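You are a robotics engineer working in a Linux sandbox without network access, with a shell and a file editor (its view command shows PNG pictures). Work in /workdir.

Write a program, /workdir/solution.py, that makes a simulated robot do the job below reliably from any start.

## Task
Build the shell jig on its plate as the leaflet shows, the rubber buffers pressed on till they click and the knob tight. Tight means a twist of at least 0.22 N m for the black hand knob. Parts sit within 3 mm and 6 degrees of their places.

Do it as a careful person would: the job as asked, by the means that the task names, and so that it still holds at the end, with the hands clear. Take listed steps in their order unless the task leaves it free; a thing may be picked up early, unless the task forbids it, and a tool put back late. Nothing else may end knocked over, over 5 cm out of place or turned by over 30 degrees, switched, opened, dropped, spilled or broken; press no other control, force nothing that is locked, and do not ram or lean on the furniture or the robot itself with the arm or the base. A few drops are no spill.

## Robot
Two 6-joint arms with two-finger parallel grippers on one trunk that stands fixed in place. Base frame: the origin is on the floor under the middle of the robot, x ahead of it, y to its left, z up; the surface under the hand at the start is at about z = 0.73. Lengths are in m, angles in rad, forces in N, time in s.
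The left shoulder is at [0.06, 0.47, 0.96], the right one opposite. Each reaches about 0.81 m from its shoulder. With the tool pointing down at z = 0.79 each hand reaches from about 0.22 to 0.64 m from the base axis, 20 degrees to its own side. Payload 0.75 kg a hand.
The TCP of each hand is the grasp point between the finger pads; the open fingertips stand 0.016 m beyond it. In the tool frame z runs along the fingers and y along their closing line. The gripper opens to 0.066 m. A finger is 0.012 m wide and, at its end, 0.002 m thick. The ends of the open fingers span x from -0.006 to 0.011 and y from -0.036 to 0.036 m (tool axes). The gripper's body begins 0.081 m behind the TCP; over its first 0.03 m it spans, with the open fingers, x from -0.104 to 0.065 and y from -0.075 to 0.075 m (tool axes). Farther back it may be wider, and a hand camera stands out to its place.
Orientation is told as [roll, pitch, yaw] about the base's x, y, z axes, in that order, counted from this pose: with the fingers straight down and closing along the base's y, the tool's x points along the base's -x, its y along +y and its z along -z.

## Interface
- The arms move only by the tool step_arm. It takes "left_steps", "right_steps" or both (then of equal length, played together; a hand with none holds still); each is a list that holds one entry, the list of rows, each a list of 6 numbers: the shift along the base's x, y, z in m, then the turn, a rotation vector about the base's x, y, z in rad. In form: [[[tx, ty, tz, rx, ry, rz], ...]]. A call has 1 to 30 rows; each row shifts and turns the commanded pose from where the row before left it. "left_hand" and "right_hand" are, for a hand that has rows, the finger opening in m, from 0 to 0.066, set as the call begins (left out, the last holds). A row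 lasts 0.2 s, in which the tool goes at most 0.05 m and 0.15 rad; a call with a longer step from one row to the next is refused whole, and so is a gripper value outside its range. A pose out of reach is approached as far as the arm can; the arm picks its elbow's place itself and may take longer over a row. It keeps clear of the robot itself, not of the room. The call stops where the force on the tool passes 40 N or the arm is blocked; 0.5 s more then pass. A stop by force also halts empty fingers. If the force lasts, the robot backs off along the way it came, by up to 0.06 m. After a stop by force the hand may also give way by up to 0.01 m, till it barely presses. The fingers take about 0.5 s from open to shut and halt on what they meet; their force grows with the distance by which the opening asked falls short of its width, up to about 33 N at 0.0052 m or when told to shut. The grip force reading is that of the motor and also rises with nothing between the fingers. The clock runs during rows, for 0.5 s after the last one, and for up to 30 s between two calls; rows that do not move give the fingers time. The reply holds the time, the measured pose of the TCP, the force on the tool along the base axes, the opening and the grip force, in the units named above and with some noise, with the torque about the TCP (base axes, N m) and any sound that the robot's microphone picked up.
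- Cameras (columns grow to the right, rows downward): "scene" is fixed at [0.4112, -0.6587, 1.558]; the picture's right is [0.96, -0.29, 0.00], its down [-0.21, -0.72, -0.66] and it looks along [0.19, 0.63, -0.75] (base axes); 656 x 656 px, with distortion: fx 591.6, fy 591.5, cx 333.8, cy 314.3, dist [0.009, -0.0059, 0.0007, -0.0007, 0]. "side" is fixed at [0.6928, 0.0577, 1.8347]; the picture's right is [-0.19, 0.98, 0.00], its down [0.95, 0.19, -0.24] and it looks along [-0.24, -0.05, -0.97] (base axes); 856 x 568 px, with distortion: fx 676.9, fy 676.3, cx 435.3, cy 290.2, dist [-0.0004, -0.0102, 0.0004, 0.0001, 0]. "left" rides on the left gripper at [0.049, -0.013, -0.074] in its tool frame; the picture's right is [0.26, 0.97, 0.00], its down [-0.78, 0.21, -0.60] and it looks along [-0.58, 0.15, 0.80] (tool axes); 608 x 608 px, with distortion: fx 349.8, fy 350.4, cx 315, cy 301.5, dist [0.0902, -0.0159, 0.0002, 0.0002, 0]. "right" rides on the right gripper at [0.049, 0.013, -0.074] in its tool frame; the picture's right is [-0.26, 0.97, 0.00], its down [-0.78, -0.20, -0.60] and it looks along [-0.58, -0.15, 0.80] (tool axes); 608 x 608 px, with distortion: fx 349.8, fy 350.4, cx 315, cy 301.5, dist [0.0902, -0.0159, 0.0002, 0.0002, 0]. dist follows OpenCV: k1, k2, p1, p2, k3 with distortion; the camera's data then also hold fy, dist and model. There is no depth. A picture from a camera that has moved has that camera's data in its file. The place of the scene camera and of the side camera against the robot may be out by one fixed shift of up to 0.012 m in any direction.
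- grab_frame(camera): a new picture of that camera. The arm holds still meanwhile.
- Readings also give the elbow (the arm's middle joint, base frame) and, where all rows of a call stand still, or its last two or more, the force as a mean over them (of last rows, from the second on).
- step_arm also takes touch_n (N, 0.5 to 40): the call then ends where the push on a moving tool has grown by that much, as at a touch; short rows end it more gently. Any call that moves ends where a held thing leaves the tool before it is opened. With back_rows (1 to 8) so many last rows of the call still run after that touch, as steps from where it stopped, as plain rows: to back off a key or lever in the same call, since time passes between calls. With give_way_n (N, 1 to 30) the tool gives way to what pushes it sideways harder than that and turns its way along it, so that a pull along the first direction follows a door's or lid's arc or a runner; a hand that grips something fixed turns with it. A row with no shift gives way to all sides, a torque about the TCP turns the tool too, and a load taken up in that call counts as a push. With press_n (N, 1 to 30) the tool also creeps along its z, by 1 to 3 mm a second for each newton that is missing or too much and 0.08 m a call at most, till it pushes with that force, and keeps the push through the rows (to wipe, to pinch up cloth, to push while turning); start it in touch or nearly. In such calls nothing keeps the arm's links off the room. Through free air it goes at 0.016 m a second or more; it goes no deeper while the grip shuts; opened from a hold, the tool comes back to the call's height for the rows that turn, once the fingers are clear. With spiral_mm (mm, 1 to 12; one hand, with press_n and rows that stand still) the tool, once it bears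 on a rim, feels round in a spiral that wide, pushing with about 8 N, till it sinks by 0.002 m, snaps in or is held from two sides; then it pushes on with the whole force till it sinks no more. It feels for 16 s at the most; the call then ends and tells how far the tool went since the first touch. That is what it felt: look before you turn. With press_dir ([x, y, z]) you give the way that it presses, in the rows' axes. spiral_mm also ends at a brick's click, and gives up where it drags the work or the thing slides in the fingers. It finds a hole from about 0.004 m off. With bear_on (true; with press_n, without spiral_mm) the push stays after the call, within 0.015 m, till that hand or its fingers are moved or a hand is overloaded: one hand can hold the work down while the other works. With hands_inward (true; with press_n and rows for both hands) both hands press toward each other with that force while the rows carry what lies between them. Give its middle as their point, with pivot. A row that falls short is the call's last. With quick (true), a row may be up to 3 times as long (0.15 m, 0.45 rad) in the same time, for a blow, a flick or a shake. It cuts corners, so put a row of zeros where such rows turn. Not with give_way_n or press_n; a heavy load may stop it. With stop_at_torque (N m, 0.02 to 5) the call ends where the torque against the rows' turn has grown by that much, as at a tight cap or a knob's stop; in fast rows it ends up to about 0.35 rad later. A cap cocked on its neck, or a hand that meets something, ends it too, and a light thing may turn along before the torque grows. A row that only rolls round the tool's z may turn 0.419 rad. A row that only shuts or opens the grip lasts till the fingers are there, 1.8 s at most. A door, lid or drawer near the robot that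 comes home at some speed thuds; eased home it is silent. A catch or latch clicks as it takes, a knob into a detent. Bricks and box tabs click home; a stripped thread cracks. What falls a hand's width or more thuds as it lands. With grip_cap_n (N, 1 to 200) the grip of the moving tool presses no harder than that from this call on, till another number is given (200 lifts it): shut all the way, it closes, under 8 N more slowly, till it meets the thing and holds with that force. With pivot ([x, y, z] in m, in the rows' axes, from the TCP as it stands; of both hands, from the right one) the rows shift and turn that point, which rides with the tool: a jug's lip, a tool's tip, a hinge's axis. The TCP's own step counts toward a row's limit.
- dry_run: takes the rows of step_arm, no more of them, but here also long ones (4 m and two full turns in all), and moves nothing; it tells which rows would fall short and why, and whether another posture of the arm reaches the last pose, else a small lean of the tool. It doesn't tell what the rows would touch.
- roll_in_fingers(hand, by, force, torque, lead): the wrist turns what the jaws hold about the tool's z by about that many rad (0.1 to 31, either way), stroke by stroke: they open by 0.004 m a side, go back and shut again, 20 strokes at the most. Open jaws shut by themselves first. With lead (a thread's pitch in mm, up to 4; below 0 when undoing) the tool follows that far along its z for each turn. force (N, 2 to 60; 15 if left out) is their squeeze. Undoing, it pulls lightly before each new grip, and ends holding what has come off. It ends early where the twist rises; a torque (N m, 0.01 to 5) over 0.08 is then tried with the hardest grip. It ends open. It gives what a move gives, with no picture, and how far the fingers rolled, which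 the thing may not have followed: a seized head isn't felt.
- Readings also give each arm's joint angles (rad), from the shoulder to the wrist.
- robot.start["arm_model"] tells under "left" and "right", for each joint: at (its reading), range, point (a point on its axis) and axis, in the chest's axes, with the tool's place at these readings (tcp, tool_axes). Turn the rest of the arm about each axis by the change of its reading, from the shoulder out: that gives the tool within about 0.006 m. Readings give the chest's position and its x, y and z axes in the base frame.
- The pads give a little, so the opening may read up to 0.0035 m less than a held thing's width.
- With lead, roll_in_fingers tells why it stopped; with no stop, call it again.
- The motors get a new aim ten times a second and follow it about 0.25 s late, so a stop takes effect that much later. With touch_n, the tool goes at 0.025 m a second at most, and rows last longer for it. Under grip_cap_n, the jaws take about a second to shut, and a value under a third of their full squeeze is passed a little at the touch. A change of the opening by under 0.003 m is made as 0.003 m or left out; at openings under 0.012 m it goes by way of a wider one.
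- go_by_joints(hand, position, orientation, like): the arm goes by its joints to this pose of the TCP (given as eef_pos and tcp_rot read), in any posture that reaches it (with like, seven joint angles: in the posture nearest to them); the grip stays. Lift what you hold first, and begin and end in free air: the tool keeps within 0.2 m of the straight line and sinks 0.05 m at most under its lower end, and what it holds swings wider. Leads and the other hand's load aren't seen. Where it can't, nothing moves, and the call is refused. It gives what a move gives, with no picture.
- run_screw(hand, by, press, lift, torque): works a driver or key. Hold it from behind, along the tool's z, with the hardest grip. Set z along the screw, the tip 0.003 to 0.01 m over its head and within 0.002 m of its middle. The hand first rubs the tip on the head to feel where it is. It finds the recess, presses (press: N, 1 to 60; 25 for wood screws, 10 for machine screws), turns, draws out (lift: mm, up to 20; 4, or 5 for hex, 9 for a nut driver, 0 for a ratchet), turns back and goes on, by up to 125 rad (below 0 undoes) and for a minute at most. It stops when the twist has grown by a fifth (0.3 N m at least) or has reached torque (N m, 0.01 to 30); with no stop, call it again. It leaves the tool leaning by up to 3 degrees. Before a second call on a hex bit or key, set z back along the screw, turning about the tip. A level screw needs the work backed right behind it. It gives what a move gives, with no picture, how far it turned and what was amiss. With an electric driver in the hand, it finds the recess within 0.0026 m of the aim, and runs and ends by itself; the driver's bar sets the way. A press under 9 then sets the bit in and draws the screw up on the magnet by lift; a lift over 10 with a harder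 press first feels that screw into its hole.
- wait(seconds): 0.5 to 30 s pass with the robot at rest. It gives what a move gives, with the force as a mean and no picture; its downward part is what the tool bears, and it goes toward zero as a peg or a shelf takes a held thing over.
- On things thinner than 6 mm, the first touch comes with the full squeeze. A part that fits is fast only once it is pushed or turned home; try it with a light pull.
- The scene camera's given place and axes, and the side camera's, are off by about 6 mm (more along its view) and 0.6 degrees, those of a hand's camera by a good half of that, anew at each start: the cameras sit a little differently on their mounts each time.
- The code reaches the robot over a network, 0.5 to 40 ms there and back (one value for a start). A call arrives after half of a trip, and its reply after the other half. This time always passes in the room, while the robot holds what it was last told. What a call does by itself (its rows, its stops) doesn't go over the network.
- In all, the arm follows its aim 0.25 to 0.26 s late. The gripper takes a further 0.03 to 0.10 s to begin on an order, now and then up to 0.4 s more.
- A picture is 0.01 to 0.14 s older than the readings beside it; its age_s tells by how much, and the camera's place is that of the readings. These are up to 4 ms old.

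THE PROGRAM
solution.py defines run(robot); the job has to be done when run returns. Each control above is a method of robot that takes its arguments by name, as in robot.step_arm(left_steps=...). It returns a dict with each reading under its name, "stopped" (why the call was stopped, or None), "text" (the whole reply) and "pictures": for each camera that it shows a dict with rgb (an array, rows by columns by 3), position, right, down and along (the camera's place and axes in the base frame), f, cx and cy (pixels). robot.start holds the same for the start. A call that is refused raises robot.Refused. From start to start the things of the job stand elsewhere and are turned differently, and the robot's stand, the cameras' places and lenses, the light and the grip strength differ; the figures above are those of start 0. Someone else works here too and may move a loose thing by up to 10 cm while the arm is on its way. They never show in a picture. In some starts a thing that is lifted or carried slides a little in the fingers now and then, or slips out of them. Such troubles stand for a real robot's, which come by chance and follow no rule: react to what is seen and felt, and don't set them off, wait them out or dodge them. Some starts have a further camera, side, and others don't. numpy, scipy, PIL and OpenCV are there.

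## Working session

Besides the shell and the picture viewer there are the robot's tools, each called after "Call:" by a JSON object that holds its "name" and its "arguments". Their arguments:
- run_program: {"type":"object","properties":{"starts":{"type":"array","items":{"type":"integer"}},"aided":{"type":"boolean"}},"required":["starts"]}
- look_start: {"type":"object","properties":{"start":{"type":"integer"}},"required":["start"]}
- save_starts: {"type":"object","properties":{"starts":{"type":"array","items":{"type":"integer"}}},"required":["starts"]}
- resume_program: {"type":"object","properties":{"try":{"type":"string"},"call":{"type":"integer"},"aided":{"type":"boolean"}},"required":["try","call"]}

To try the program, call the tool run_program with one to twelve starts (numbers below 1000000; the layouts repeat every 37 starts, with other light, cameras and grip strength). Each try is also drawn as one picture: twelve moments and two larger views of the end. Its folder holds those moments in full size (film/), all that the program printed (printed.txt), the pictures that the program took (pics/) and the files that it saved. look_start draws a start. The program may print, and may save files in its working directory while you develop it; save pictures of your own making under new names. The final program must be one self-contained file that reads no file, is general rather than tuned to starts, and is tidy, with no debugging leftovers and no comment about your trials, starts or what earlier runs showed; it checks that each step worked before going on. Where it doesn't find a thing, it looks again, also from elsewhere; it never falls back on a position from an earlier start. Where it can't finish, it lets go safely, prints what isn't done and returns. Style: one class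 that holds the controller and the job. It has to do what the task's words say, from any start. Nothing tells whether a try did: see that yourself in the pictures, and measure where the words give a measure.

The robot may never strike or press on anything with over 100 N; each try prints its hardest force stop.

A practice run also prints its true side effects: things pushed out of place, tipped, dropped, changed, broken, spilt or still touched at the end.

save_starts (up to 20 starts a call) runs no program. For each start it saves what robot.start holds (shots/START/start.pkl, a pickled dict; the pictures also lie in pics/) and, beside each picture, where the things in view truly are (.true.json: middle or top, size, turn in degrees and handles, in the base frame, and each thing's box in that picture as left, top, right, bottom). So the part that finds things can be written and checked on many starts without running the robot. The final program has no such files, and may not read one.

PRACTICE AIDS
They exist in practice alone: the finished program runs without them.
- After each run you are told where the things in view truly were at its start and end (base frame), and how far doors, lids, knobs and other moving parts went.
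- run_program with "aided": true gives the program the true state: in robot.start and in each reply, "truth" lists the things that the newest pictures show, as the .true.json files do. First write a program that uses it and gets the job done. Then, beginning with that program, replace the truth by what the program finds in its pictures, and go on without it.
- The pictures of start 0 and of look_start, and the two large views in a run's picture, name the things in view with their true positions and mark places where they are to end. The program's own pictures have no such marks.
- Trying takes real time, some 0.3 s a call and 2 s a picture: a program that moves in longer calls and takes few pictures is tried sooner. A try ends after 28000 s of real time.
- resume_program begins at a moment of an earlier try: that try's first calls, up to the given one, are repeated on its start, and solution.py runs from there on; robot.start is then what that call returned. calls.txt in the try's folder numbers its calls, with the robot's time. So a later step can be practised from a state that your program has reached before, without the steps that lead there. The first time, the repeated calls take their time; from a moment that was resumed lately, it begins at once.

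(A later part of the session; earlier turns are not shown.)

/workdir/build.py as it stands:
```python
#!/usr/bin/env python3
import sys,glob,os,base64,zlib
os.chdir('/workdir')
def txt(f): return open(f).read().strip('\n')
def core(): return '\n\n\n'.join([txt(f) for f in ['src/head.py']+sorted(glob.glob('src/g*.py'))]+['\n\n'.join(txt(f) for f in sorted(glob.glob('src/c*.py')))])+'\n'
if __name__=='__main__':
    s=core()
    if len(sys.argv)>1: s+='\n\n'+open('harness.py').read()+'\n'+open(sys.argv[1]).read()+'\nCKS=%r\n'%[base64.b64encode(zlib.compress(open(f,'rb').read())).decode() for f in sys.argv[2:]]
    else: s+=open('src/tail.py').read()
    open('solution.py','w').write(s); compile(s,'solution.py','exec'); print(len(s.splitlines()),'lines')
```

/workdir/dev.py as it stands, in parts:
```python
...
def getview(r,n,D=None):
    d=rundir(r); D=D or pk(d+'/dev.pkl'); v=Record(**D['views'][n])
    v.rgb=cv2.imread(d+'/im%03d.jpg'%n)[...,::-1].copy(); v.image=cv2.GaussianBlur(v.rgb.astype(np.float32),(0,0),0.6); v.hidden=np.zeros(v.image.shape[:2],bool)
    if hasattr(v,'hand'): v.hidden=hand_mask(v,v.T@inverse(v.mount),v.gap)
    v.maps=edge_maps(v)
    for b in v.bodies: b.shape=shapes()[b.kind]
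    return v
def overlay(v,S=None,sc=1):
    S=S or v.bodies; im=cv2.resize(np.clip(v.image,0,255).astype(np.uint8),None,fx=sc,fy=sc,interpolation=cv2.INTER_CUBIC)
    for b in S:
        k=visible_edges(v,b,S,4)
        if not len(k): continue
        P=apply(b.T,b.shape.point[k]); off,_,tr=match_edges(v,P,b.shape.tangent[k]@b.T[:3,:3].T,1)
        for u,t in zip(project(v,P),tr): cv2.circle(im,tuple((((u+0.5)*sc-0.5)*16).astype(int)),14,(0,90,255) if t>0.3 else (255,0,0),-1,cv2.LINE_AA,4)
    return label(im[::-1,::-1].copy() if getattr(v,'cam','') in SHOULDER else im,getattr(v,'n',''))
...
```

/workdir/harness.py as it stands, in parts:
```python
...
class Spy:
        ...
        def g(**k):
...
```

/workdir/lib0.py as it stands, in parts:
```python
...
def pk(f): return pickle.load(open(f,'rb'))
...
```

Call:
{"name": "run_program", "arguments": {"starts": [262,263,266,277,282,287,291,295]}}

```text
start 262: the program ran to its end; ended at 1795 s after 682 calls; force stops 0; side effects: none; picture: runs/032_start262/film.png
truly, at the start (base frame, m): long rib middle [0.51, 0.418, 0.812], turned 0.0 degrees; long rib middle [0.51, 0.375, 0.812], turned 0.0 degrees; low cross rib middle [0.51, 0.332, 0.8], turned 0.0 degrees; tall cross rib middle [0.51, 0.289, 0.809], turned 0.0 degrees; low cross rib middle [0.51, 0.246, 0.8], turned 0.0 degrees; stop post middle [0.625, -0.24, 0.764], turned -90.0 degrees; heel pin middle [0.487, -0.293, 0.761], turned 159.0 degrees; brass sleeve middle [0.643, -0.172, 0.751], turned -167.0 degrees; clamp strap middle [0.429, -0.365, 0.748], turned -2.0 degrees; rubber buffer middle [0.53, -0.331, 0.75], turned 106.0 degrees; rubber buffer middle [0.498, -0.386, 0.738], turned -90.0 degrees; rubber buffer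 middle [0.424, -0.2, 0.75], turned -17.0 degrees; rubber buffer middle [0.624, -0.36, 0.75], turned 15.0 degrees; rubber buffer middle [0.343, -0.169, 0.75], turned -54.0 degrees; rubber buffer middle [0.344, -0.25, 0.75], turned 55.0 degrees; black hand knob middle [0.513, -0.246, 0.754], turned -118.0 degrees
truly, at the end (base frame, m): long rib middle [0.497, 0.031, 0.817], turned -90.0 degrees; long rib middle [0.545, 0.03, 0.817], turned -90.0 degrees; low cross rib middle [0.521, 0.093, 0.815], turned -1.0 degrees; tall cross rib middle [0.52, 0.03, 0.824], turned 0.0 degrees; low cross rib middle [0.521, -0.031, 0.815], turned 0.0 degrees; stop post middle [0.52, 0.178, 0.767], turned -30.0 degrees; heel pin middle [0.521, -0.155, 0.766], turned 178.0 degrees; brass sleeve middle [0.521, -0.128, 0.766], turned -142.0 degrees; clamp strap middle [0.52, -0.132, 0.781], turned -89.0 degrees; rubber buffer middle [0.465, 0.094, 0.838], turned 37.0 degrees; rubber buffer middle [0.464, 0.031, 0.861], turned -176.0 degrees; rubber buffer middle [0.576, 0.03, 0.861], turned 25.0 degrees; rubber buffer middle [0.577, -0.031, 0.838], turned -80.0 degrees; rubber buffer middle [0.577, 0.092, 0.838], turned 21.0 degrees; rubber buffer middle [0.465, -0.031, 0.838], turned -136.0 degrees; black hand knob middle [0.52, -0.128, 0.799], turned 12.0 degrees
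The jig is built and its knob is tight.
real 4352 s, of it robot 2860 s, calls 682, pictures 96, sim 1795 s MB 367

start 263: the program ran to its end; ended at 1922 s after 708 calls; force stops 1, the hardest at 40 N; side effects: none; picture: runs/032_start263/film.png
truly, at the start (base frame, m): long rib middle [0.51, 0.418, 0.812], turned 0.0 degrees; long rib middle [0.51, 0.375, 0.812], turned 0.0 degrees; low cross rib middle [0.51, 0.332, 0.8], turned 0.0 degrees; tall cross rib middle [0.51, 0.289, 0.809], turned 0.0 degrees; low cross rib middle [0.51, 0.246, 0.8], turned 0.0 degrees; stop post middle [0.357, -0.077, 0.762], turned -175.0 degrees; heel pin middle [0.642, -0.351, 0.762], turned -141.0 degrees; brass sleeve middle [0.394, -0.129, 0.751], turned 174.0 degrees; clamp strap middle [0.375, -0.306, 0.748], turned 179.0 degrees; rubber buffer middle [0.363, -0.024, 0.75], turned -1.0 degrees; rubber buffer middle [0.558, -0.385, 0.739], turned -121.0 degrees; rubber buffer middle [0.39, -0.228, 0.75], turned 119.0 degrees; rubber buffer middle [0.362, 0.05, 0.75], turned 16.0 degrees; rubber buffer middle [0.488, -0.231, 0.75], turned 35.0 degrees; rubber buffer middle [0.531, -0.215, 0.75], turned -78.0 degrees; black hand knob middle [0.374, -0.37, 0.754], turned -57.0 degrees
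truly, at the end (base frame, m): long rib middle [0.496, 0.03, 0.817], turned -90.0 degrees; long rib middle [0.544, 0.03, 0.817], turned 90.0 degrees; low cross rib middle [0.52, 0.092, 0.815], turned 0.0 degrees; tall cross rib middle [0.519, 0.029, 0.824], turned 0.0 degrees; low cross rib middle [0.52, -0.033, 0.815], turned 1.0 degrees; stop post middle [0.52, 0.178, 0.767], turned -147.0 degrees; heel pin middle [0.52, -0.156, 0.766], turned -34.0 degrees; brass sleeve middle [0.521, -0.128, 0.766], turned 162.0 degrees; clamp strap middle [0.521, -0.131, 0.781], turned -90.0 degrees; rubber buffer middle [0.464, -0.033, 0.838], turned -53.0 degrees; rubber buffer middle [0.576, -0.032, 0.838], turned -36.0 degrees; rubber buffer middle [0.576, 0.092, 0.838], turned 39.0 degrees; rubber buffer middle [0.464, 0.092, 0.838], turned 71.0 degrees; rubber buffer middle [0.463, 0.029, 0.861], turned -140.0 degrees; black hand knob middle [0.52, -0.128, 0.799], turned 72.0 degrees
Trouble: no clear way for the left arm
Trouble: the left arm was stopped: stopped in row 11 (left hand): the force on the tool passed its limit at 40 N (the readings are from after the stop); the commanded pose is now the measured one
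Trouble: the pin has slid in the fingers
The jig is built and its knob is tight.
real 4596 s, of it robot 2966 s, calls 708, pictures 105, sim 1922 s MB 358

start 266: the program ran to its end; ended at 1729 s after 644 calls; force stops 0; side effects: none; picture: runs/032_start266/film.png
truly, at the start (base frame, m): long rib middle [0.51, 0.418, 0.812], turned 0.0 degrees; long rib middle [0.51, 0.375, 0.812], turned 0.0 degrees; low cross rib middle [0.51, 0.332, 0.8], turned 0.0 degrees; tall cross rib middle [0.51, 0.289, 0.809], turned 0.0 degrees; low cross rib middle [0.51, 0.246, 0.8], turned 0.0 degrees; stop post middle [0.589, -0.371, 0.762], turned 100.0 degrees; heel pin middle [0.517, -0.385, 0.749], turned -176.0 degrees; brass sleeve middle [0.383, -0.335, 0.751], turned 102.0 degrees; clamp strap middle [0.381, -0.222, 0.748], turned 158.0 degrees; rubber buffer middle [0.357, -0.297, 0.75], turned -140.0 degrees; rubber buffer middle [0.472, -0.3, 0.75], turned -40.0 degrees; rubber buffer middle [0.552, -0.226, 0.75], turned -165.0 degrees; rubber buffer middle [0.437, -0.369, 0.75], turned -117.0 degrees; rubber buffer middle [0.375, -0.019, 0.75], turned -136.0 degrees; rubber buffer middle [0.362, -0.065, 0.75], turned -148.0 degrees; black hand knob middle [0.364, -0.157, 0.754], turned -8.0 degrees
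truly, at the end (base frame, m): long rib middle [0.496, 0.03, 0.817], turned -90.0 degrees; long rib middle [0.544, 0.03, 0.817], turned -90.0 degrees; low cross rib middle [0.52, 0.092, 0.815], turned 0.0 degrees; tall cross rib middle [0.52, 0.03, 0.824], turned 0.0 degrees; low cross rib middle [0.52, -0.032, 0.815], turned 0.0 degrees; stop post middle [0.52, 0.178, 0.767], turned 171.0 degrees; heel pin middle [0.52, -0.156, 0.766], turned 130.0 degrees; brass sleeve middle [0.519, -0.128, 0.766], turned 0.0 degrees; clamp strap middle [0.519, -0.132, 0.781], turned -90.0 degrees; rubber buffer middle [0.464, 0.092, 0.838], turned -50.0 degrees; rubber buffer middle [0.576, 0.03, 0.861], turned -98.0 degrees; rubber buffer middle [0.576, -0.032, 0.838], turned 131.0 degrees; rubber buffer middle [0.576, 0.092, 0.838], turned 172.0 degrees; rubber buffer middle [0.464, 0.03, 0.861], turned -93.0 degrees; rubber buffer middle [0.464, -0.033, 0.838], turned 140.0 degrees; black hand knob middle [0.52, -0.128, 0.799], turned 54.0 degrees
Trouble: the strap has slid in the fingers
The jig is built and its knob is tight.
real 4277 s, of it robot 2832 s, calls 644, pictures 98, sim 1729 s MB 357

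start 277: the program ran to its end; ended at 1798 s after 675 calls; force stops 0; side effects: none; picture: runs/032_start277/film.png
truly, at the start (base frame, m): long rib middle [0.51, 0.418, 0.812], turned 0.0 degrees; long rib middle [0.51, 0.375, 0.812], turned 0.0 degrees; low cross rib middle [0.51, 0.332, 0.8], turned 0.0 degrees; tall cross rib middle [0.51, 0.289, 0.809], turned 0.0 degrees; low cross rib middle [0.51, 0.246, 0.8], turned 0.0 degrees; stop post middle [0.586, -0.417, 0.74], turned -179.0 degrees; heel pin middle [0.506, -0.37, 0.761], turned 63.0 degrees; brass sleeve middle [0.371, 0.043, 0.751], turned 11.0 degrees; clamp strap middle [0.428, -0.367, 0.748], turned -33.0 degrees; rubber buffer middle [0.366, -0.057, 0.75], turned -121.0 degrees; rubber buffer middle [0.469, -0.278, 0.75], turned -123.0 degrees; rubber buffer middle [0.56, -0.217, 0.75], turned 45.0 degrees; rubber buffer middle [0.346, -0.191, 0.75], turned 122.0 degrees; rubber buffer middle [0.343, -0.24, 0.75], turned 0.0 degrees; rubber buffer middle [0.647, -0.171, 0.75], turned -177.0 degrees; black hand knob middle [0.349, -0.372, 0.754], turned 9.0 degrees
truly, at the end (base frame, m): long rib middle [0.497, 0.031, 0.817], turned -90.0 degrees; long rib middle [0.545, 0.03, 0.817], turned -90.0 degrees; low cross rib middle [0.521, 0.092, 0.815], turned -1.0 degrees; tall cross rib middle [0.521, 0.031, 0.824], turned -1.0 degrees; low cross rib middle [0.521, -0.032, 0.815], turned 0.0 degrees; stop post middle [0.52, 0.178, 0.767], turned -16.0 degrees; heel pin middle [0.521, -0.156, 0.766], turned 99.0 degrees; brass sleeve middle [0.521, -0.128, 0.766], turned -11.0 degrees; clamp strap middle [0.521, -0.131, 0.781], turned -90.0 degrees; rubber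 buffer middle [0.465, -0.032, 0.838], turned -148.0 degrees; rubber buffer middle [0.577, 0.091, 0.838], turned -17.0 degrees; rubber buffer middle [0.577, -0.032, 0.838], turned 11.0 degrees; rubber buffer middle [0.465, 0.094, 0.838], turned -152.0 degrees; rubber buffer middle [0.465, 0.031, 0.861], turned 158.0 degrees; rubber buffer middle [0.577, 0.03, 0.861], turned -34.0 degrees; black hand knob middle [0.52, -0.128, 0.799], turned 157.0 degrees
The jig is built and its knob is tight.
real 4339 s, of it robot 2834 s, calls 675, pictures 99, sim 1798 s MB 363

start 282: the program ran to its end; ended at 2027 s after 749 calls; force stops 0; side effects: none; picture: runs/032_start282/film.png
truly, at the start (base frame, m): long rib middle [0.46, 0.518, 0.812], turned 0.0 degrees; long rib middle [0.46, 0.475, 0.812], turned 0.0 degrees; low cross rib middle [0.46, 0.432, 0.8], turned 0.0 degrees; tall cross rib middle [0.46, 0.389, 0.809], turned 0.0 degrees; low cross rib middle [0.46, 0.346, 0.8], turned 0.0 degrees; stop post middle [0.364, -0.204, 0.762], turned 84.0 degrees; heel pin middle [0.452, -0.106, 0.761], turned -94.0 degrees; brass sleeve middle [0.477, -0.225, 0.751], turned 61.0 degrees; clamp strap middle [0.316, -0.257, 0.748], turned -87.0 degrees; rubber buffer middle [0.395, -0.302, 0.738], turned 78.0 degrees; rubber buffer middle [0.568, -0.257, 0.75], turned -150.0 degrees; rubber buffer middle [0.443, -0.179, 0.75], turned 162.0 degrees; rubber buffer middle [0.537, -0.138, 0.75], turned -146.0 degrees; rubber buffer middle [0.337, -0.069, 0.75], turned 23.0 degrees; rubber buffer middle [0.261, -0.118, 0.738], turned 114.0 degrees; black hand knob middle [0.304, 0.014, 0.754], turned 41.0 degrees
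truly, at the end (base frame, m): long rib middle [0.445, 0.13, 0.817], turned -90.0 degrees; long rib middle [0.493, 0.13, 0.817], turned -90.0 degrees; low cross rib middle [0.469, 0.193, 0.815], turned 0.0 degrees; tall cross rib middle [0.469, 0.13, 0.824], turned -1.0 degrees; low cross rib middle [0.469, 0.068, 0.815], turned -179.0 degrees; heel pin middle [0.469, -0.056, 0.766], turned -86.0 degrees; brass sleeve middle [0.469, -0.029, 0.766], turned 118.0 degrees; clamp strap middle [0.469, -0.031, 0.781], turned -90.0 degrees; rubber buffer middle [0.413, 0.068, 0.838], turned 97.0 degrees; rubber buffer middle [0.525, 0.069, 0.838], turned -160.0 degrees; rubber buffer middle [0.413, 0.193, 0.838], turned -142.0 degrees; rubber buffer middle [0.525, 0.13, 0.861], turned -47.0 degrees; rubber buffer middle [0.413, 0.131, 0.861], turned 58.0 degrees; rubber buffer middle [0.525, 0.192, 0.838], turned 179.0 degrees; black hand knob middle [0.469, -0.028, 0.799], turned 94.0 degrees
The jig is built and its knob is tight.
real 4883 s, of it robot 3195 s, calls 749, pictures 102, sim 2028 s MB 358

start 287: the program ran to its end; ended at 1875 s after 657 calls; force stops 0; side effects: none; picture: runs/032_start287/film.png
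truly, at the start (base frame, m): long rib middle [0.41, 0.418, 0.812], turned 0.0 degrees; long rib middle [0.41, 0.375, 0.812], turned 0.0 degrees; low cross rib middle [0.41, 0.332, 0.8], turned 0.0 degrees; tall cross rib middle [0.41, 0.289, 0.809], turned 0.0 degrees; low cross rib middle [0.41, 0.246, 0.8], turned 0.0 degrees; stop post middle [0.283, -0.339, 0.762], turned 71.0 degrees; heel pin middle [0.439, -0.411, 0.737], turned 177.0 degrees; brass sleeve middle [0.276, -0.127, 0.751], turned -162.0 degrees; clamp strap middle [0.27, -0.249, 0.748], turned 4.0 degrees; rubber buffer middle [0.294, -0.402, 0.738], turned 80.0 degrees; rubber buffer middle [0.396, -0.291, 0.75], turned 149.0 degrees; rubber buffer middle [0.356, -0.359, 0.75], turned 37.0 degrees; rubber buffer middle [0.286, -0.176, 0.75], turned 105.0 degrees; rubber buffer middle [0.49, -0.387, 0.738], turned 8.0 degrees; rubber buffer middle [0.341, -0.198, 0.75], turned 93.0 degrees; black hand knob middle [0.459, -0.282, 0.754], turned 150.0 degrees
truly, at the end (base frame, m): long rib middle [0.396, 0.03, 0.817], turned -90.0 degrees; long rib middle [0.444, 0.03, 0.817], turned 90.0 degrees; low cross rib middle [0.421, 0.092, 0.815], turned 179.0 degrees; tall cross rib middle [0.42, 0.03, 0.824], turned 180.0 degrees; low cross rib middle [0.42, -0.032, 0.815], turned 179.0 degrees; stop post middle [0.42, 0.178, 0.767], turned -148.0 degrees; brass sleeve middle [0.42, -0.128, 0.766], turned -98.0 degrees; clamp strap middle [0.42, -0.132, 0.781], turned -90.0 degrees; rubber buffer middle [0.476, 0.03, 0.861], turned -145.0 degrees; rubber buffer middle [0.477, 0.091, 0.838], turned -118.0 degrees; rubber buffer middle [0.476, -0.033, 0.838], turned 137.0 degrees; rubber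 buffer middle [0.365, 0.092, 0.838], turned -135.0 degrees; rubber buffer middle [0.364, 0.03, 0.861], turned -65.0 degrees; rubber buffer middle [0.364, -0.031, 0.838], turned 49.0 degrees; black hand knob middle [0.42, -0.128, 0.799], turned -90.0 degrees
Trouble: the sleeve is no longer where it was
Trouble: the sleeve has slid in the fingers
The jig is built and its knob is tight.
real 4534 s, of it robot 2863 s, calls 657, pictures 108, sim 1875 s MB 361

start 291: the program ran to its end; ended at 1745 s after 681 calls; force stops 0; side effects: none; picture: runs/032_start291/film.png
truly, at the start (base frame, m): long rib middle [0.46, 0.518, 0.812], turned 0.0 degrees; long rib middle [0.46, 0.475, 0.812], turned 0.0 degrees; low cross rib middle [0.46, 0.432, 0.8], turned 0.0 degrees; tall cross rib middle [0.46, 0.389, 0.809], turned 0.0 degrees; low cross rib middle [0.46, 0.346, 0.8], turned 0.0 degrees; stop post middle [0.602, 0.073, 0.762], turned -59.0 degrees; heel pin middle [0.583, -0.273, 0.761], turned -119.0 degrees; brass sleeve middle [0.388, -0.101, 0.751], turned -177.0 degrees; clamp strap middle [0.33, -0.173, 0.748], turned -90.0 degrees; rubber buffer middle [0.346, -0.09, 0.75], turned -87.0 degrees; rubber buffer middle [0.509, -0.236, 0.75], turned -113.0 degrees; rubber buffer middle [0.314, -0.009, 0.75], turned 94.0 degrees; rubber buffer middle [0.327, -0.245, 0.75], turned -170.0 degrees; rubber buffer middle [0.375, -0.17, 0.75], turned -14.0 degrees; rubber buffer middle [0.441, -0.317, 0.74], turned -30.0 degrees; black hand knob middle [0.442, -0.131, 0.754], turned 84.0 degrees
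truly, at the end (base frame, m): long rib middle [0.447, 0.131, 0.817], turned -90.0 degrees; long rib middle [0.495, 0.131, 0.817], turned -90.0 degrees; low cross rib middle [0.471, 0.192, 0.815], turned 0.0 degrees; tall cross rib middle [0.471, 0.13, 0.824], turned 0.0 degrees; low cross rib middle [0.47, 0.068, 0.815], turned -180.0 degrees; stop post middle [0.471, 0.279, 0.767], turned -165.0 degrees; heel pin middle [0.47, -0.055, 0.766], turned -91.0 degrees; brass sleeve middle [0.47, -0.027, 0.766], turned 158.0 degrees; clamp strap middle [0.47, -0.03, 0.781], turned -90.0 degrees; rubber buffer middle [0.415, 0.192, 0.838], turned -43.0 degrees; rubber buffer middle [0.527, 0.192, 0.838], turned -24.0 degrees; rubber buffer middle [0.527, 0.131, 0.861], turned 154.0 degrees; rubber buffer middle [0.414, 0.068, 0.838], turned 1.0 degrees; rubber buffer middle [0.415, 0.13, 0.861], turned 61.0 degrees; rubber buffer middle [0.526, 0.068, 0.838], turned 62.0 degrees; black hand knob middle [0.47, -0.027, 0.799], turned 90.0 degrees
The jig is built and its knob is tight.
real 4375 s, of it robot 2911 s, calls 681, pictures 93, sim 1745 s MB 362

start 295: the program ran to its end; ended at 1720 s after 615 calls; force stops 0; side effects: none; picture: runs/032_start295/film.png
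truly, at the start (base frame, m): long rib middle [0.41, 0.418, 0.812], turned 0.0 degrees; long rib middle [0.41, 0.375, 0.812], turned 0.0 degrees; low cross rib middle [0.41, 0.332, 0.8], turned 0.0 degrees; tall cross rib middle [0.41, 0.289, 0.809], turned 0.0 degrees; low cross rib middle [0.41, 0.246, 0.8], turned 0.0 degrees; stop post middle [0.525, -0.24, 0.764], turned -90.0 degrees; heel pin middle [0.304, -0.304, 0.761], turned -162.0 degrees; brass sleeve middle [0.277, 0.067, 0.751], turned 65.0 degrees; clamp strap middle [0.339, -0.373, 0.748], turned 162.0 degrees; rubber buffer middle [0.275, -0.061, 0.75], turned -103.0 degrees; rubber buffer middle [0.384, -0.224, 0.75], turned -62.0 degrees; rubber buffer middle [0.277, -0.132, 0.75], turned 174.0 degrees; rubber buffer middle [0.276, -0.195, 0.75], turned -161.0 degrees; rubber buffer middle [0.313, -0.265, 0.75], turned -117.0 degrees; rubber buffer middle [0.423, -0.398, 0.74], turned -158.0 degrees; black hand knob middle [0.513, -0.368, 0.754], turned -26.0 degrees
truly, at the end (base frame, m): long rib middle [0.397, 0.031, 0.817], turned -90.0 degrees; long rib middle [0.445, 0.031, 0.817], turned 90.0 degrees; low cross rib middle [0.421, 0.093, 0.815], turned 179.0 degrees; tall cross rib middle [0.421, 0.031, 0.824], turned -180.0 degrees; low cross rib middle [0.421, -0.031, 0.815], turned 180.0 degrees; stop post middle [0.42, 0.179, 0.767], turned -41.0 degrees; heel pin middle [0.421, -0.155, 0.766], turned 111.0 degrees; brass sleeve middle [0.421, -0.127, 0.766], turned 53.0 degrees; clamp strap middle [0.421, -0.131, 0.781], turned -90.0 degrees; rubber buffer middle [0.477, 0.031, 0.861], turned -34.0 degrees; rubber buffer middle [0.365, 0.094, 0.838], turned -172.0 degrees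; rubber buffer middle [0.365, -0.031, 0.838], turned 122.0 degrees; rubber buffer middle [0.477, 0.093, 0.838], turned -57.0 degrees; rubber buffer middle [0.365, 0.031, 0.861], turned 52.0 degrees; rubber buffer middle [0.477, -0.031, 0.838], turned 20.0 degrees; black hand knob middle [0.421, -0.127, 0.799], turned 54.0 degrees
Trouble: the buffer is no longer where it was
The jig is built and its knob is tight.
real 4183 s, of it robot 2634 s, calls 615, pictures 93, sim 1720 s MB 358
```

View /workdir/runs/032_start263/film.png

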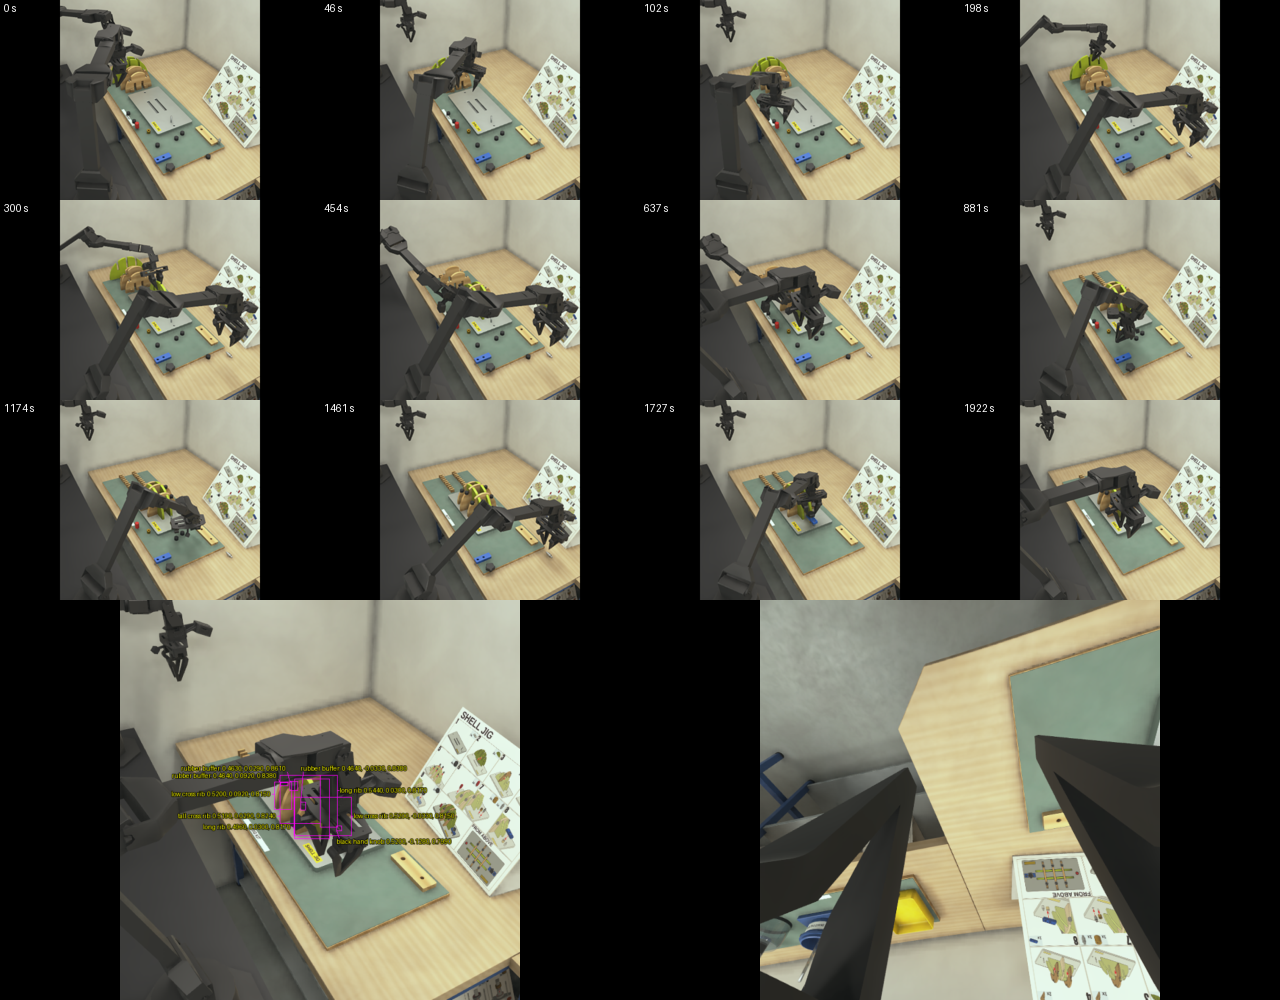

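```bash
cd /workdir; grep -n "TROUBLE\|STOPPED" runs/032_*/log.txt | cut -c1-330; n=$(grep -n "no clear way" runs/032_start263/log.txt | head -1 | cut -d: -f1); sed -n "$((n-22)),$((n+45))p" runs/032_start263/log.txt | cut -c1-220
```

```text
runs/032_start263/log.txt:42:[53 569s] !!! TROUBLE no clear way for the left arm ['fill', 'fill', 'bring', 'insert', 'put', 'hover', 'travel']
runs/032_start263/log.txt:134:   STOPPED 167 stopped in row 11 (left hand): the force on the tool passed its limit at 40 N (the readings are from after the stop); the commanded pose is now the measured one
runs/032_start263/log.txt:135:[169 1320s] !!! TROUBLE the left arm was stopped: stopped in row 11 (left hand): the force on the tool passed its limit at 40 N (the readings are from after the stop); the commanded pose is now the measured one ['put', 'lower', 'lower', 'shift', 'glide', 'drive', 'drive', 'send', 'send']
runs/032_start263/log.txt:432:[518 3689s] !!! TROUBLE the pin has slid in the fingers ['fill', 'fill', 'bring', 'insert', 'put', 'enter']
runs/032_start266/log.txt:418:[479 3429s] !!! TROUBLE the strap has slid in the fingers ['fill', 'fill', 'bring', 'insert', 'put', 'enter']
runs/032_start287/log.txt:375:[431 3401s] !!! TROUBLE the sleeve is no longer where it was ['fill', 'fill', 'bring', 'carry', 'pick', 'pick']
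runs/032_start287/log.txt:395:[449 3525s] !!! TROUBLE the sleeve has slid in the fingers ['fill', 'fill', 'bring', 'insert', 'put', 'enter']
runs/032_start295/log.txt:194:[214 1915s] !!! TROUBLE the buffer is no longer where it was ['fill', 'fill', 'bring', 'carry', 'pick', 'pick']
[45 414s] look right im 19 score 0.75 corr [0.0 0.5 0.6 -1.1 0.3 -0.1]
[45 419s] sought; missing []
      buffer [10.9 -245.2 8.4] tilt 0 0.68
      buffer [-31.8 -261.3 8.4] tilt 0 0.75
      sleeve [-126.1 -159.4 8.6] tilt 0 0.72
      buffer [-157.1 -54.1 8.5] tilt 0 0.72
      post [-162.9 -107.2 20.0] tilt 0 0.75
      buffer [-158.0 20.3 8.5] tilt 0 0.74
      knob [-143.5 -399.3 12.0] tilt 0 0.65
      strap [-142.7 -336.2 5.7] tilt 0 0.74
      buffer [-130.1 -258.4 8.6] tilt 0 0.73
      buffer [38.0 -415.0 -3.5] tilt 0 0.72
      pin [122.9 -381.9 18.9] tilt 8 0.58
[45 419s] === PLACE 0 long rib
[45 517s] PLAN 53s long rib [-10.0 345.0 70.3] tilt 0 
     take left cost 3.8 pad [-18.0 0.0 92.0] rel 25 lean 25 skew 0 cam over open 24 q [-0.15  0.88  0.93 -0.14  1.72 -0.16] 
     put  left cost 4.3 pad [-18.0 0.0 92.0] rel 25 lean 25 skew 0 cam over open 24 q [-0.58  0.96  0.76 -0.46  1.14 -2.06] at [24.0 0.0 14.7] tilt 0
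[48 545s] look left im 20 score 0.64 corr [0.2 -0.3 2.1 -1.4 -0.6 0.1]
[48 548s]   follow True [0.8 -0.1 -1.4 0.1 0.1 0.0] long rib [-9.9 345.1 70.3] tilt 0 
[49 551s]   arrive 1 to [1.3 -1.7 -3.7 0.6 0.0 0.1]
[50 554s]   arrive 1 to [-2.7 2.3 -0.3 -0.1 0.4 -0.3]
[52 562s] picked long rib gap 0.0115
[53 569s] !!! TROUBLE no clear way for the left arm ['fill', 'fill', 'bring', 'insert', 'put', 'hover', 'travel']
[55 574s] look left im 21 score 0.65 corr [-0.0 -0.2 -0.2 0.4 -0.6 -0.1]
[55 577s]   held 0.74 grip [-4.8 -1.3 -3.2 0.9 0.1 0.4] long rib [-9.2 344.2 114.3] tilt 0 
[58 592s]   arrive 3 to [-0.1 -1.2 1.8 0.0 -0.3 -0.0]
[59 595s]   lower to 16.5 True calls 0 off [-1.3 -0.4 0.3 -0.8 -0.3 0.0]
[60 599s]   lower to -1.0 True calls 1 off [-1.7 0.1 0.7 -0.9 -0.4 0.4]
[65 608s] recovered
[65 608s] === PLACE 0 long rib
[68 619s] look left im 22 score 0.61 corr [1.5 -1.0 -0.5 -0.2 -0.7 0.1]
[68 627s]   follow True [-1.7 0.3 0.2 -0.5 -0.9 0.0] long rib [-10.4 344.3 70.3] tilt 0 
[68 684s] PLAN 35s long rib [-10.4 344.3 70.3] tilt 0 
     take left cost 3.7 pad [-18.0 0.0 84.0] rel 25 lean 25 skew -0 cam over open 19 q [-0.14  0.89  0.94 -0.14  1.7  -0.16] 
     put  left cost 4.1 pad [-18.0 0.0 84.0] rel 25 lean 25 skew 0 cam over open 24 q [-0.58  0.96  0.79 -0.47  1.11 -2.05] at [24.0 0.0 14.7] tilt 0
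[71 708s] look left im 23 score 0.61 corr [-0.9 -0.0 1.1 -1.6 -0.2 -0.3]
[71 710s]   follow True [1.3 0.2 1.1 0.2 0.1 -0.0] long rib [-10.2 344.3 70.3] tilt 0 
[72 712s]   arrive 1 to [3.1 -1.1 -4.8 1.2 0.2 0.1]
[75 720s]   arrive 3 to [-0.1 0.5 -2.7 0.2 -0.3 -0.5]
[77 728s] picked long rib gap 0.0115
[80 750s] look left im 24 score 0.69 corr [-3.8 -0.8 3.4 1.4 1.2 0.1]
[80 758s]   held 0.72 grip [-2.8 -21.5 -2.7 0.8 0.0 2.5] long rib [25.8 -2.9 106.1] tilt 1 
[86 784s]   arrive 6 to [-4.1 -0.1 4.2 0.3 -0.2 1.3]
[88 791s]   lower to 5.0 True calls 1 off [1.2 2.5 -2.2 -1.0 -1.4 0.0]
[90 799s]     push 2.5 moved [-1.5 -1.0 1.9 0.4 -0.0 -0.2] F [13.5, -7.6, 9.8] gap 0.0115
[91 805s]     push 5 moved [2.3 -0.8 0.6 -0.2 0.0 -0.2] F [12.7, -8.2, 15.1] gap 0.0115
[91 805s]   lower to -1.0 True calls 3 off [-0.3 -4.3 0.7 0.6 -2.1 0.9]
[95 817s] look left im 25 score 0.70 corr [-1.9 0.5 1.8 0.1 0.6 0.2]
[95 819s]   follow True [7.3 -5.1 1.0 0.9 -0.4 -0.4] long rib [24.6 -0.8 74.5] tilt 1 
[95 819s]   sits True [1.0 0.0 8.9]
[95 819s] CHECKPOINT p0
[95 819s] === PLACE 1 long rib
[95 878s] PLAN 19s long rib [-10.0 388.0 70.3] tilt 0 
     take left cost 1.9 pad [-18.0 0.0 84.0] rel 15 lean 15 skew 0 cam under open 24 q [-0.11  0.29  1.97 -0.    0.58 -0.18] 
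     put  left cost 2.8 pad [-18.0 0.0 84.0] rel 15 lean 15 skew 0 cam under open 24 q [-0.69  0.89  0.87 -0.27  1.16  0.92] at [-24.0 -0.0 14.7] tilt 0
[97 898s] look left im 26 score 0.64 corr [1.2 -0.9 1.9 -0.8 -0.1 0.7]
[97 900s]   follow True [0.8 0.2 -2.0 0.2 0.1 0.1] long rib [-9.8 388.0 70.3] tilt 0 
[98 903s]   arrive 1 to [-0.5 4.5 -4.6 -0.0 -0.3 -1.1]
[101 910s]   arrive 3 to [1.2 -2.3 1.1 -1.3 -0.1 -0.4]
[103 918s] picked long rib gap 0.0115
[106 936s] look left im 27 score 0.61 corr [0.7 -2.5 0.3 0.8 -0.8 -0.1]
[106 937s]   held 0.68 grip [5.7 4.3 -1.8 -0.0 0.1 0.3] long rib [-24.0 -3.6 107.6] tilt 0 
[111 956s]   arrive 5 to [1.3 2.4 4.8 0.4 -0.5 0.6]
[114 970s]     push 1.25 moved [5.4 3.4 -3.6 -0.7 0.8 -3.1] F [-7.0, 5.9, 0.9] gap 0.0115
[114 970s]   lower to 5.0 True calls 2 off [-4.2 9.9 -0.0 -0.4 -0.1 -0.3]
[116 979s]     push 2.5 moved [0.2 2.4 -3.9 -0.7 0.0 -0.5] F [-10.5, 8.3, 5.2] gap 0.0115
[116 979s]   lower to -1.0 True calls 2 off [-3.1 15.5 -4.5 -1.8 -0.1 1.0]
[120 989s] look left im 28 score 0.66 corr [-1.1 -1.5 1.7 0.5 -0.5 0.1]
```

```bash
cd /workdir && sed -n 112,165p runs/032_start263/log.txt | cut -c1-220; cat > t.py <<'E'
from dev import *
D=pk('runs/032_start263/dev.pkl')
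for i,(n,k,r) in enumerate(D['log']):
    if 160<=i+1<=176:
        rows=k.get('left_steps',[[]])[0]
        print(i+1,n,len(rows),np.round(np.sum(rows,0),3) if rows else '', r['left_eef_pos'],r['left_contact_force'],r['left_moment'],r['stopped'])
E
python3 t.py
```

```text
[146 1148s] look left im 32 score 0.71 corr [-0.3 0.6 -0.2 -0.3 0.2 -0.4]
[146 1150s]   follow True [2.4 0.0 -1.8 0.3 0.0 0.5] tall rib [0.3 -0.2 82.6] tilt 0 
[146 1150s]   sits True [0.3 0.5 2.4]
[146 1150s] CHECKPOINT p2
[146 1150s] === PLACE 3 low rib
[146 1167s] PLAN 10s low rib [-10.0 216.0 58.6] tilt 0 
     take left cost 5.2 pad [42.0 0.0 36.0] rel 50 lean 50 skew 0 cam over open 24 q [-0.73  0.54  2.2   1.98  0.59  0.47] 
     put  left cost 5.8 pad [42.0 0.0 36.0] rel 50 lean 50 skew 0 cam over open 24 q [-1.09  1.04  1.    0.96  0.89  1.45] at [0.0 -62.0 14.7] tilt 0
[148 1188s] look left im 33 score 0.61 corr [-0.5 -0.8 1.2 0.4 0.7 -0.2]
[148 1190s]   follow True [-0.8 -0.4 -3.1 0.2 -0.2 -0.1] low rib [-9.8 215.8 58.4] tilt 0 
[149 1193s]   arrive 1 to [2.7 0.2 -0.5 -0.4 -0.4 -0.1]
[150 1196s]   arrive 1 to [-0.2 -0.8 2.1 0.2 -0.1 -0.8]
[152 1208s] picked low rib gap 0.0115
[156 1237s] look left im 34 score 0.65 corr [-0.4 0.9 -2.1 -0.5 -0.3 -0.4]
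[156 1246s]   held 0.76 grip [-1.4 -0.9 -0.9 0.1 0.1 0.3] low rib [-0.9 -63.5 208.6] tilt 0 
[161 1269s]   arrive 5 to [-0.8 0.0 -4.4 -0.0 0.1 -0.2]
[162 1273s]   lower to 108.0 True calls 0 off [1.2 0.2 -2.1 0.6 -0.4 1.1]
[163 1278s]   lower to 74.6 True calls 1 off [0.1 -1.8 -3.1 1.2 -0.7 1.0]
[164 1281s] look left im 35 score 0.68 corr [-0.2 0.1 -0.7 -0.2 0.0 -0.3]
[164 1286s]   held 0.74 grip [-2.2 -43.3 -0.5 0.0 -0.0 -0.0] low rib [1.8 -62.7 146.8] tilt 2 
[165 1296s]   arrive 1 to [5.6 1.3 2.0 -0.1 -0.8 0.8]
[166 1301s]   lower to 49.6 True calls 0 off [-1.7 -0.3 -3.0 -0.0 -0.4 0.5]
   STOPPED 167 stopped in row 11 (left hand): the force on the tool passed its limit at 40 N (the readings are from after the stop); the commanded pose is now the measured one
[169 1320s] !!! TROUBLE the left arm was stopped: stopped in row 11 (left hand): the force on the tool passed its limit at 40 N (the readings are from after the stop); the commanded pose is now the measured one ['put', '
[172 1335s] look left im 36 score 0.65 corr [0.6 -0.6 -0.3 0.2 0.4 -0.3]
[172 1338s]   held 0.69 grip [-0.9 -29.6 -4.0 0.1 -0.0 -0.2] low rib [-7.7 216.2 99.2] tilt 1 
[174 1346s]   arrive 2 to [0.9 0.6 -0.2 0.1 -0.1 -0.7]
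[175 1349s]   lower to 16.5 True calls 0 off [-1.3 2.8 -0.6 -0.0 -0.5 -0.4]
[177 1358s]     push 2.5 moved [4.7 0.9 -3.0 -0.2 0.1 -0.4] F [3.0, -2.8, 8.9] gap 0.0115
[177 1358s]   lower to -1.0 True calls 2 off [-1.9 0.1 -4.4 -0.6 -0.8 0.9]
[182 1368s] recovered
[182 1368s] === PLACE 3 low rib
[186 1384s] look left im 37 score 0.66 corr [-0.5 -0.5 -1.3 0.2 -0.1 0.5]
[186 1402s]   follow True [-0.9 -0.6 -5.4 -0.5 -0.4 -0.0] low rib [-10.3 215.5 58.4] tilt 0 
[186 1488s] PLAN 57s low rib [-10.3 215.5 58.4] tilt 0 
     take left cost 5.2 pad [-42.0 0.0 36.0] rel 50 lean 50 skew 0 cam over open 24 q [-0.73  0.54  2.2   2.    0.58  0.45] 
     put  left cost 5.8 pad [-42.0 0.0 36.0] rel 50 lean 50 skew 0 cam over open 24 q [-1.09  1.04  0.99  0.96  0.89  1.45] at [0.0 -62.0 14.7] tilt 0
[190 1520s] look left im 38 score 0.60 corr [-0.5 -0.6 1.2 0.2 1.0 -0.4]
[190 1522s]   follow True [-0.1 -0.5 -1.9 0.5 0.0 -0.1] low rib [-9.9 215.5 58.3] tilt 0 
[191 1524s]   arrive 1 to [-0.2 -2.6 -2.3 -0.1 -0.7 -0.3]
[192 1527s]   arrive 1 to [1.6 0.9 5.1 -0.3 0.8 1.0]
[194 1537s] picked low rib gap 0.0115
[197 1555s] look left im 39 score 0.62 corr [-1.6 0.9 -1.1 -0.5 -0.1 -0.2]
[197 1558s]   held 0.76 grip [-5.8 -4.0 -0.6 0.1 0.1 -0.0] low rib [-2.3 -64.6 208.8] tilt 0 
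[199 1567s]   arrive 2 to [-1.2 -0.7 -2.6 0.1 0.3 0.8]
[200 1571s]   lower to 108.0 True calls 0 off [5.1 -0.4 -0.3 0.4 1.1 -1.6]
[201 1576s]   lower to 74.6 True calls 1 off [13.6 1.5 -2.1 -0.2 2.5 -3.7]
[202 1579s] look left im 40 score 0.67 corr [0.4 0.3 -1.0 -0.3 -0.0 -0.0]
[202 1582s]   held 0.74 grip [1.7 -1.6 1.3 -0.1 -0.0 0.0] low rib [-0.4 -60.3 143.9] tilt 1 
[203 1590s]   arrive 1 to [-3.9 -4.1 -0.2 -0.2 0.9 0.5]
[204 1596s]   lower to 49.6 True calls 0 off [6.9 2.6 2.6 -0.2 0.7 -0.9]
[206 1612s]     push 2.5 moved [-2.3 -0.4 1.9 -0.2 -0.4 -0.3] F [-0.8, 4.6, 8.4] gap 0.0115
[206 1612s]   lower to -1.0 True calls 2 off [7.7 0.8 5.5 0.1 0.6 0.8]
[210 1623s] look left im 41 score 0.71 corr [-0.5 -0.4 0.1 -0.2 -0.2 -0.3]
160 step_arm 9 [-0.  0. -0.  0.  0.  0.] [0.4625, -0.0331, 0.9076] [-1.8, 2.1, 3.7] [0.1, 0.21, 0.21] None
161 step_arm 10 [ 0.002  0.002  0.     0.001 -0.     0.004] [0.4634, -0.0315, 0.9082] [0.6, -1.6, 2.5] [0.09, 0.21, 0.2] None
162 step_arm 8 [-0.001 -0.001 -0.01   0.     0.001  0.001] [0.464, -0.0318, 0.8994] [-0.4, -0.9, 2.2] [0.15, 0.24, 0.2] None
163 step_arm 10 [ 0.    -0.    -0.034  0.002  0.003  0.001] [0.4643, -0.0314, 0.8655] [0.2, 0.0, 3.7] [0.15, 0.15, 0.23] NoneTraceback (most recent call last):
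  File "/workdir/t.py", line 6, in <module>
    print(i+1,n,len(rows),np.round(np.sum(rows,0),3) if rows else '', r['left_eef_pos'],r['left_contact_force'],r['left_moment'],r['stopped'])
                                                                      ~^^^^^^^^^^^^^^^^
KeyError: 'left_eef_pos'
```

```bash
cd /workdir && cat > t.py <<'E'
from dev import *
D=pk('runs/032_start263/dev.pkl')
for i,(n,k,r) in enumerate(D['log']):
    if 164<=i+1<=171 and 'left_eef_pos' in r:
        rows=k.get('left_steps',[[]])[0]
        print(i+1,n,len(rows),np.round(np.sum(rows,0),3) if rows else '', r['left_eef_pos'],r['left_contact_force'],r['left_moment'],r['stopped'])
d='runs/032_start263'; ims=[]
for n in (34,35):
    v=getview(d,n,D); ims.append(overlay(v))
cv2.imwrite('v/a.png',np.hstack(ims)[...,::-1])
E
python3 t.py
```

```text
165 step_arm 8 [-0.002 -0.    -0.016  0.004 -0.04   0.005] [0.463, -0.031, 0.8492] [0.9, -1.3, 3.3] [0.12, 0.2, 0.19] None
166 step_arm 7 [ 0.002  0.002 -0.01  -0.005 -0.     0.004] [0.463, -0.0301, 0.8388] [-1.1, -0.4, 3.7] [0.15, 0.2, 0.2] None
167 step_arm 13 [ 0.002 -0.007 -0.042 -0.023 -0.008 -0.001] [0.4653, -0.0322, 0.822] [0.5, -5.3, 1.3] [-0.13, 0.1, -0.21] stopped in row 11 (left hand): the force on the tool passed its limit at 40 N (the readings are from after the stop); the commanded pose is now the measured one
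168 go_by_joints 0  [0.4652, -0.032, 0.8221] [1.6, -6.9, -3.8] [0.07, -0.07, 0.01] None
169 step_arm 16 [-0.001  0.001  0.101 -0.019 -0.016 -0.009] [0.4655, -0.035, 0.9114] [2.4, -5.1, -7.9] [-0.14, 0.01, -0.16] None
170 step_arm 30 [-0.02   0.292 -0.07   0.076  0.059  0.023] [0.4477, 0.253, 0.8737] [1.0, -0.5, 2.8] [-0.18, 0.23, -0.1] None
171 step_arm 5 [ 0.003 -0.    -0.056  0.003 -0.006  0.014] [0.448, 0.2573, 0.8141] [-4.3, 5.2, 4.0] [-0.11, 0.32, -0.03] None
```

View /workdir/v/a.png

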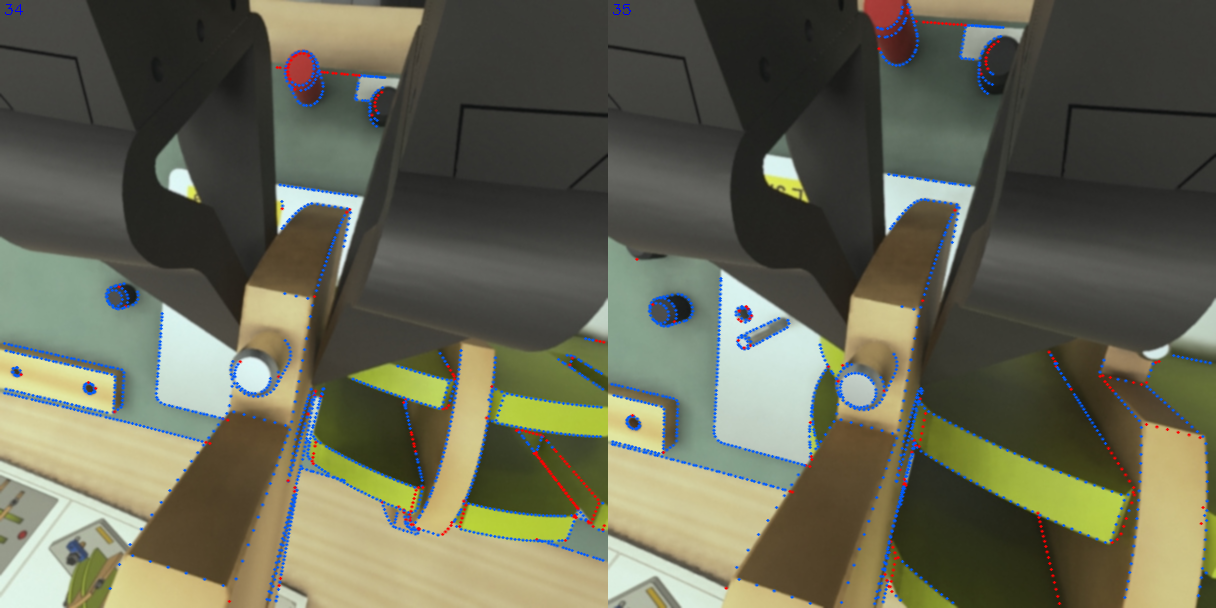

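```bash
cd /workdir && ls runs/029_start172 runs/029_start172/film | head -80 | tr '\n' ' '; grep -n "STOPPED\|TROUBLE" runs/029_start172/log.txt runs/026_start175/log.txt | cut -c1-200; tail -5 runs/029_start172/calls.txt | cut -c1-200; python3 - <<'E'
import cv2,glob,numpy as np
ims=[]
for d in ('runs/029_start172','runs/026_start175'):
    f=sorted(glob.glob(d+'/im*.jpg')); g=sorted(glob.glob(d+'/film/*'))
    print(f[-1],g[-1])
    ims.append(np.hstack([cv2.resize(cv2.imread(x),(500,500)) for x in (f[-2],f[-1],g[-1])]))
cv2.imwrite('v/a.png',np.vstack(ims))
E
```

```text
runs/029_start172: calls.txt ck_p0.pkl ck_p1.pkl ck_p2.pkl dev.pkl film film.png im000.jpg im001.jpg im002.jpg im003.jpg im004.jpg im005.jpg im006.jpg im007.jpg im008.jpg im009.jpg im010.jpg im011.jpg im012.jpg im013.jpg im014.jpg im015.jpg im016.jpg im017.jpg im018.jpg im019.jpg im020.jpg im021.jpg im022.jpg im023.jpg im024.jpg im025.jpg im026.jpg im027.jpg im028.jpg im029.jpg im030.jpg im031.jpg im032.jpg im033.jpg im034.jpg im035.jpg im036.jpg im037.jpg im038.jpg im039.jpg im040.jpg im041.jpg im042.jpg im043.jpg im044.jpg im045.jpg im046.jpg log.txt pics printed.txt solution.py  runs/029_start172/film: 00_0s.png 01_18s.png 02_45s.png 03_76s.png 04_102s.png 05_124s.png 06_207s.png 07_257s.png 08_330s.png 09_407s.png 10_522s.png 11_615s.png runs/029_start172/log.txt:125:   STOPPED 145 stopped in row 23 (left hand): the held thing left the tool; the commanded pose is now the measured one
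runs/029_start172/log.txt:126:[146 908s] !!! TROUBLE the left arm was stopped: stopped in row 23 (left hand): the held thing left the tool; the commanded pose is now the measured one ['bring', 'insert
runs/029_start172/log.txt:135:[158 962s] !!! TROUBLE the low rib is not in the rack ['fill', 'fill', 'bring', 'choose']
runs/029_start172/log.txt:144:[166 1023s] !!! TROUBLE the low rib is not in the rack ['fill', 'fill', 'bring', 'choose']
runs/029_start172/log.txt:153:[174 1056s] !!! TROUBLE the low rib is not in the rack ['fill', 'fill', 'bring', 'choose']
runs/029_start172/log.txt:162:[182 1094s] !!! TROUBLE the low rib is not in the rack ['fill', 'fill', 'bring', 'choose']
runs/026_start175/log.txt:100:   STOPPED 102 stopped in row 4 (left hand): the held thing left the tool; the commanded pose is now the measured one
runs/026_start175/log.txt:101:[102 1047s] !!! TROUBLE the left arm was stopped: stopped in row 4 (left hand): the held thing left the tool; the commanded pose is now the measured one ['bring', 'insert
runs/026_start175/log.txt:107:   STOPPED 106 stopped in row 11 (left hand): the force on the tool passed its limit at 47 N (the readings are from after the stop); the commanded pose is now the measure
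runs/026_start175/log.txt:109:[106 1117s] !!! TROUBLE the left arm was stopped: stopped in row 11 (left hand): the force on the tool passed its limit at 47 N (the readings are from after the stop); th
runs/026_start175/log.txt:115:   STOPPED 107 stopped in row 8 (left hand): the force on the tool passed its limit at 57 N (the readings are from after the stop); the commanded pose is now the measured
runs/026_start175/log.txt:117:[107 1157s] !!! TROUBLE the left arm was stopped: stopped in row 8 (left hand): the force on the tool passed its limit at 57 N (the readings are from after the stop); the
runs/026_start175/log.txt:123:   STOPPED 108 stopped in row 4 (left hand): the force on the tool passed its limit at 49 N (the readings are from after the stop); the commanded pose is now the measured
runs/026_start175/log.txt:125:[108 1279s] !!! TROUBLE the left arm was stopped: stopped in row 4 (left hand): the force on the tool passed its limit at 49 N (the readings are from after the stop); the
runs/026_start175/log.txt:131:   STOPPED 109 stopped in row 7 (left hand): the force on the tool passed its limit at 52 N (the readings are from after the stop); the commanded pose is now the measured
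runs/026_start175/log.txt:133:[109 1340s] !!! TROUBLE the left arm was stopped: stopped in row 7 (left hand): the force on the tool passed its limit at 52 N (the readings are from after the stop); the
181 605.9 s step_arm
182 605.9 s grab_frame
183 610.6 s go_by_joints
184 611.4 s go_by_joints
185 614.7 s step_arm
runs/029_start172/im046.jpg runs/029_start172/film/11_615s.png
runs/026_start175/im023.jpg runs/026_start175/film/11_622s.png
```

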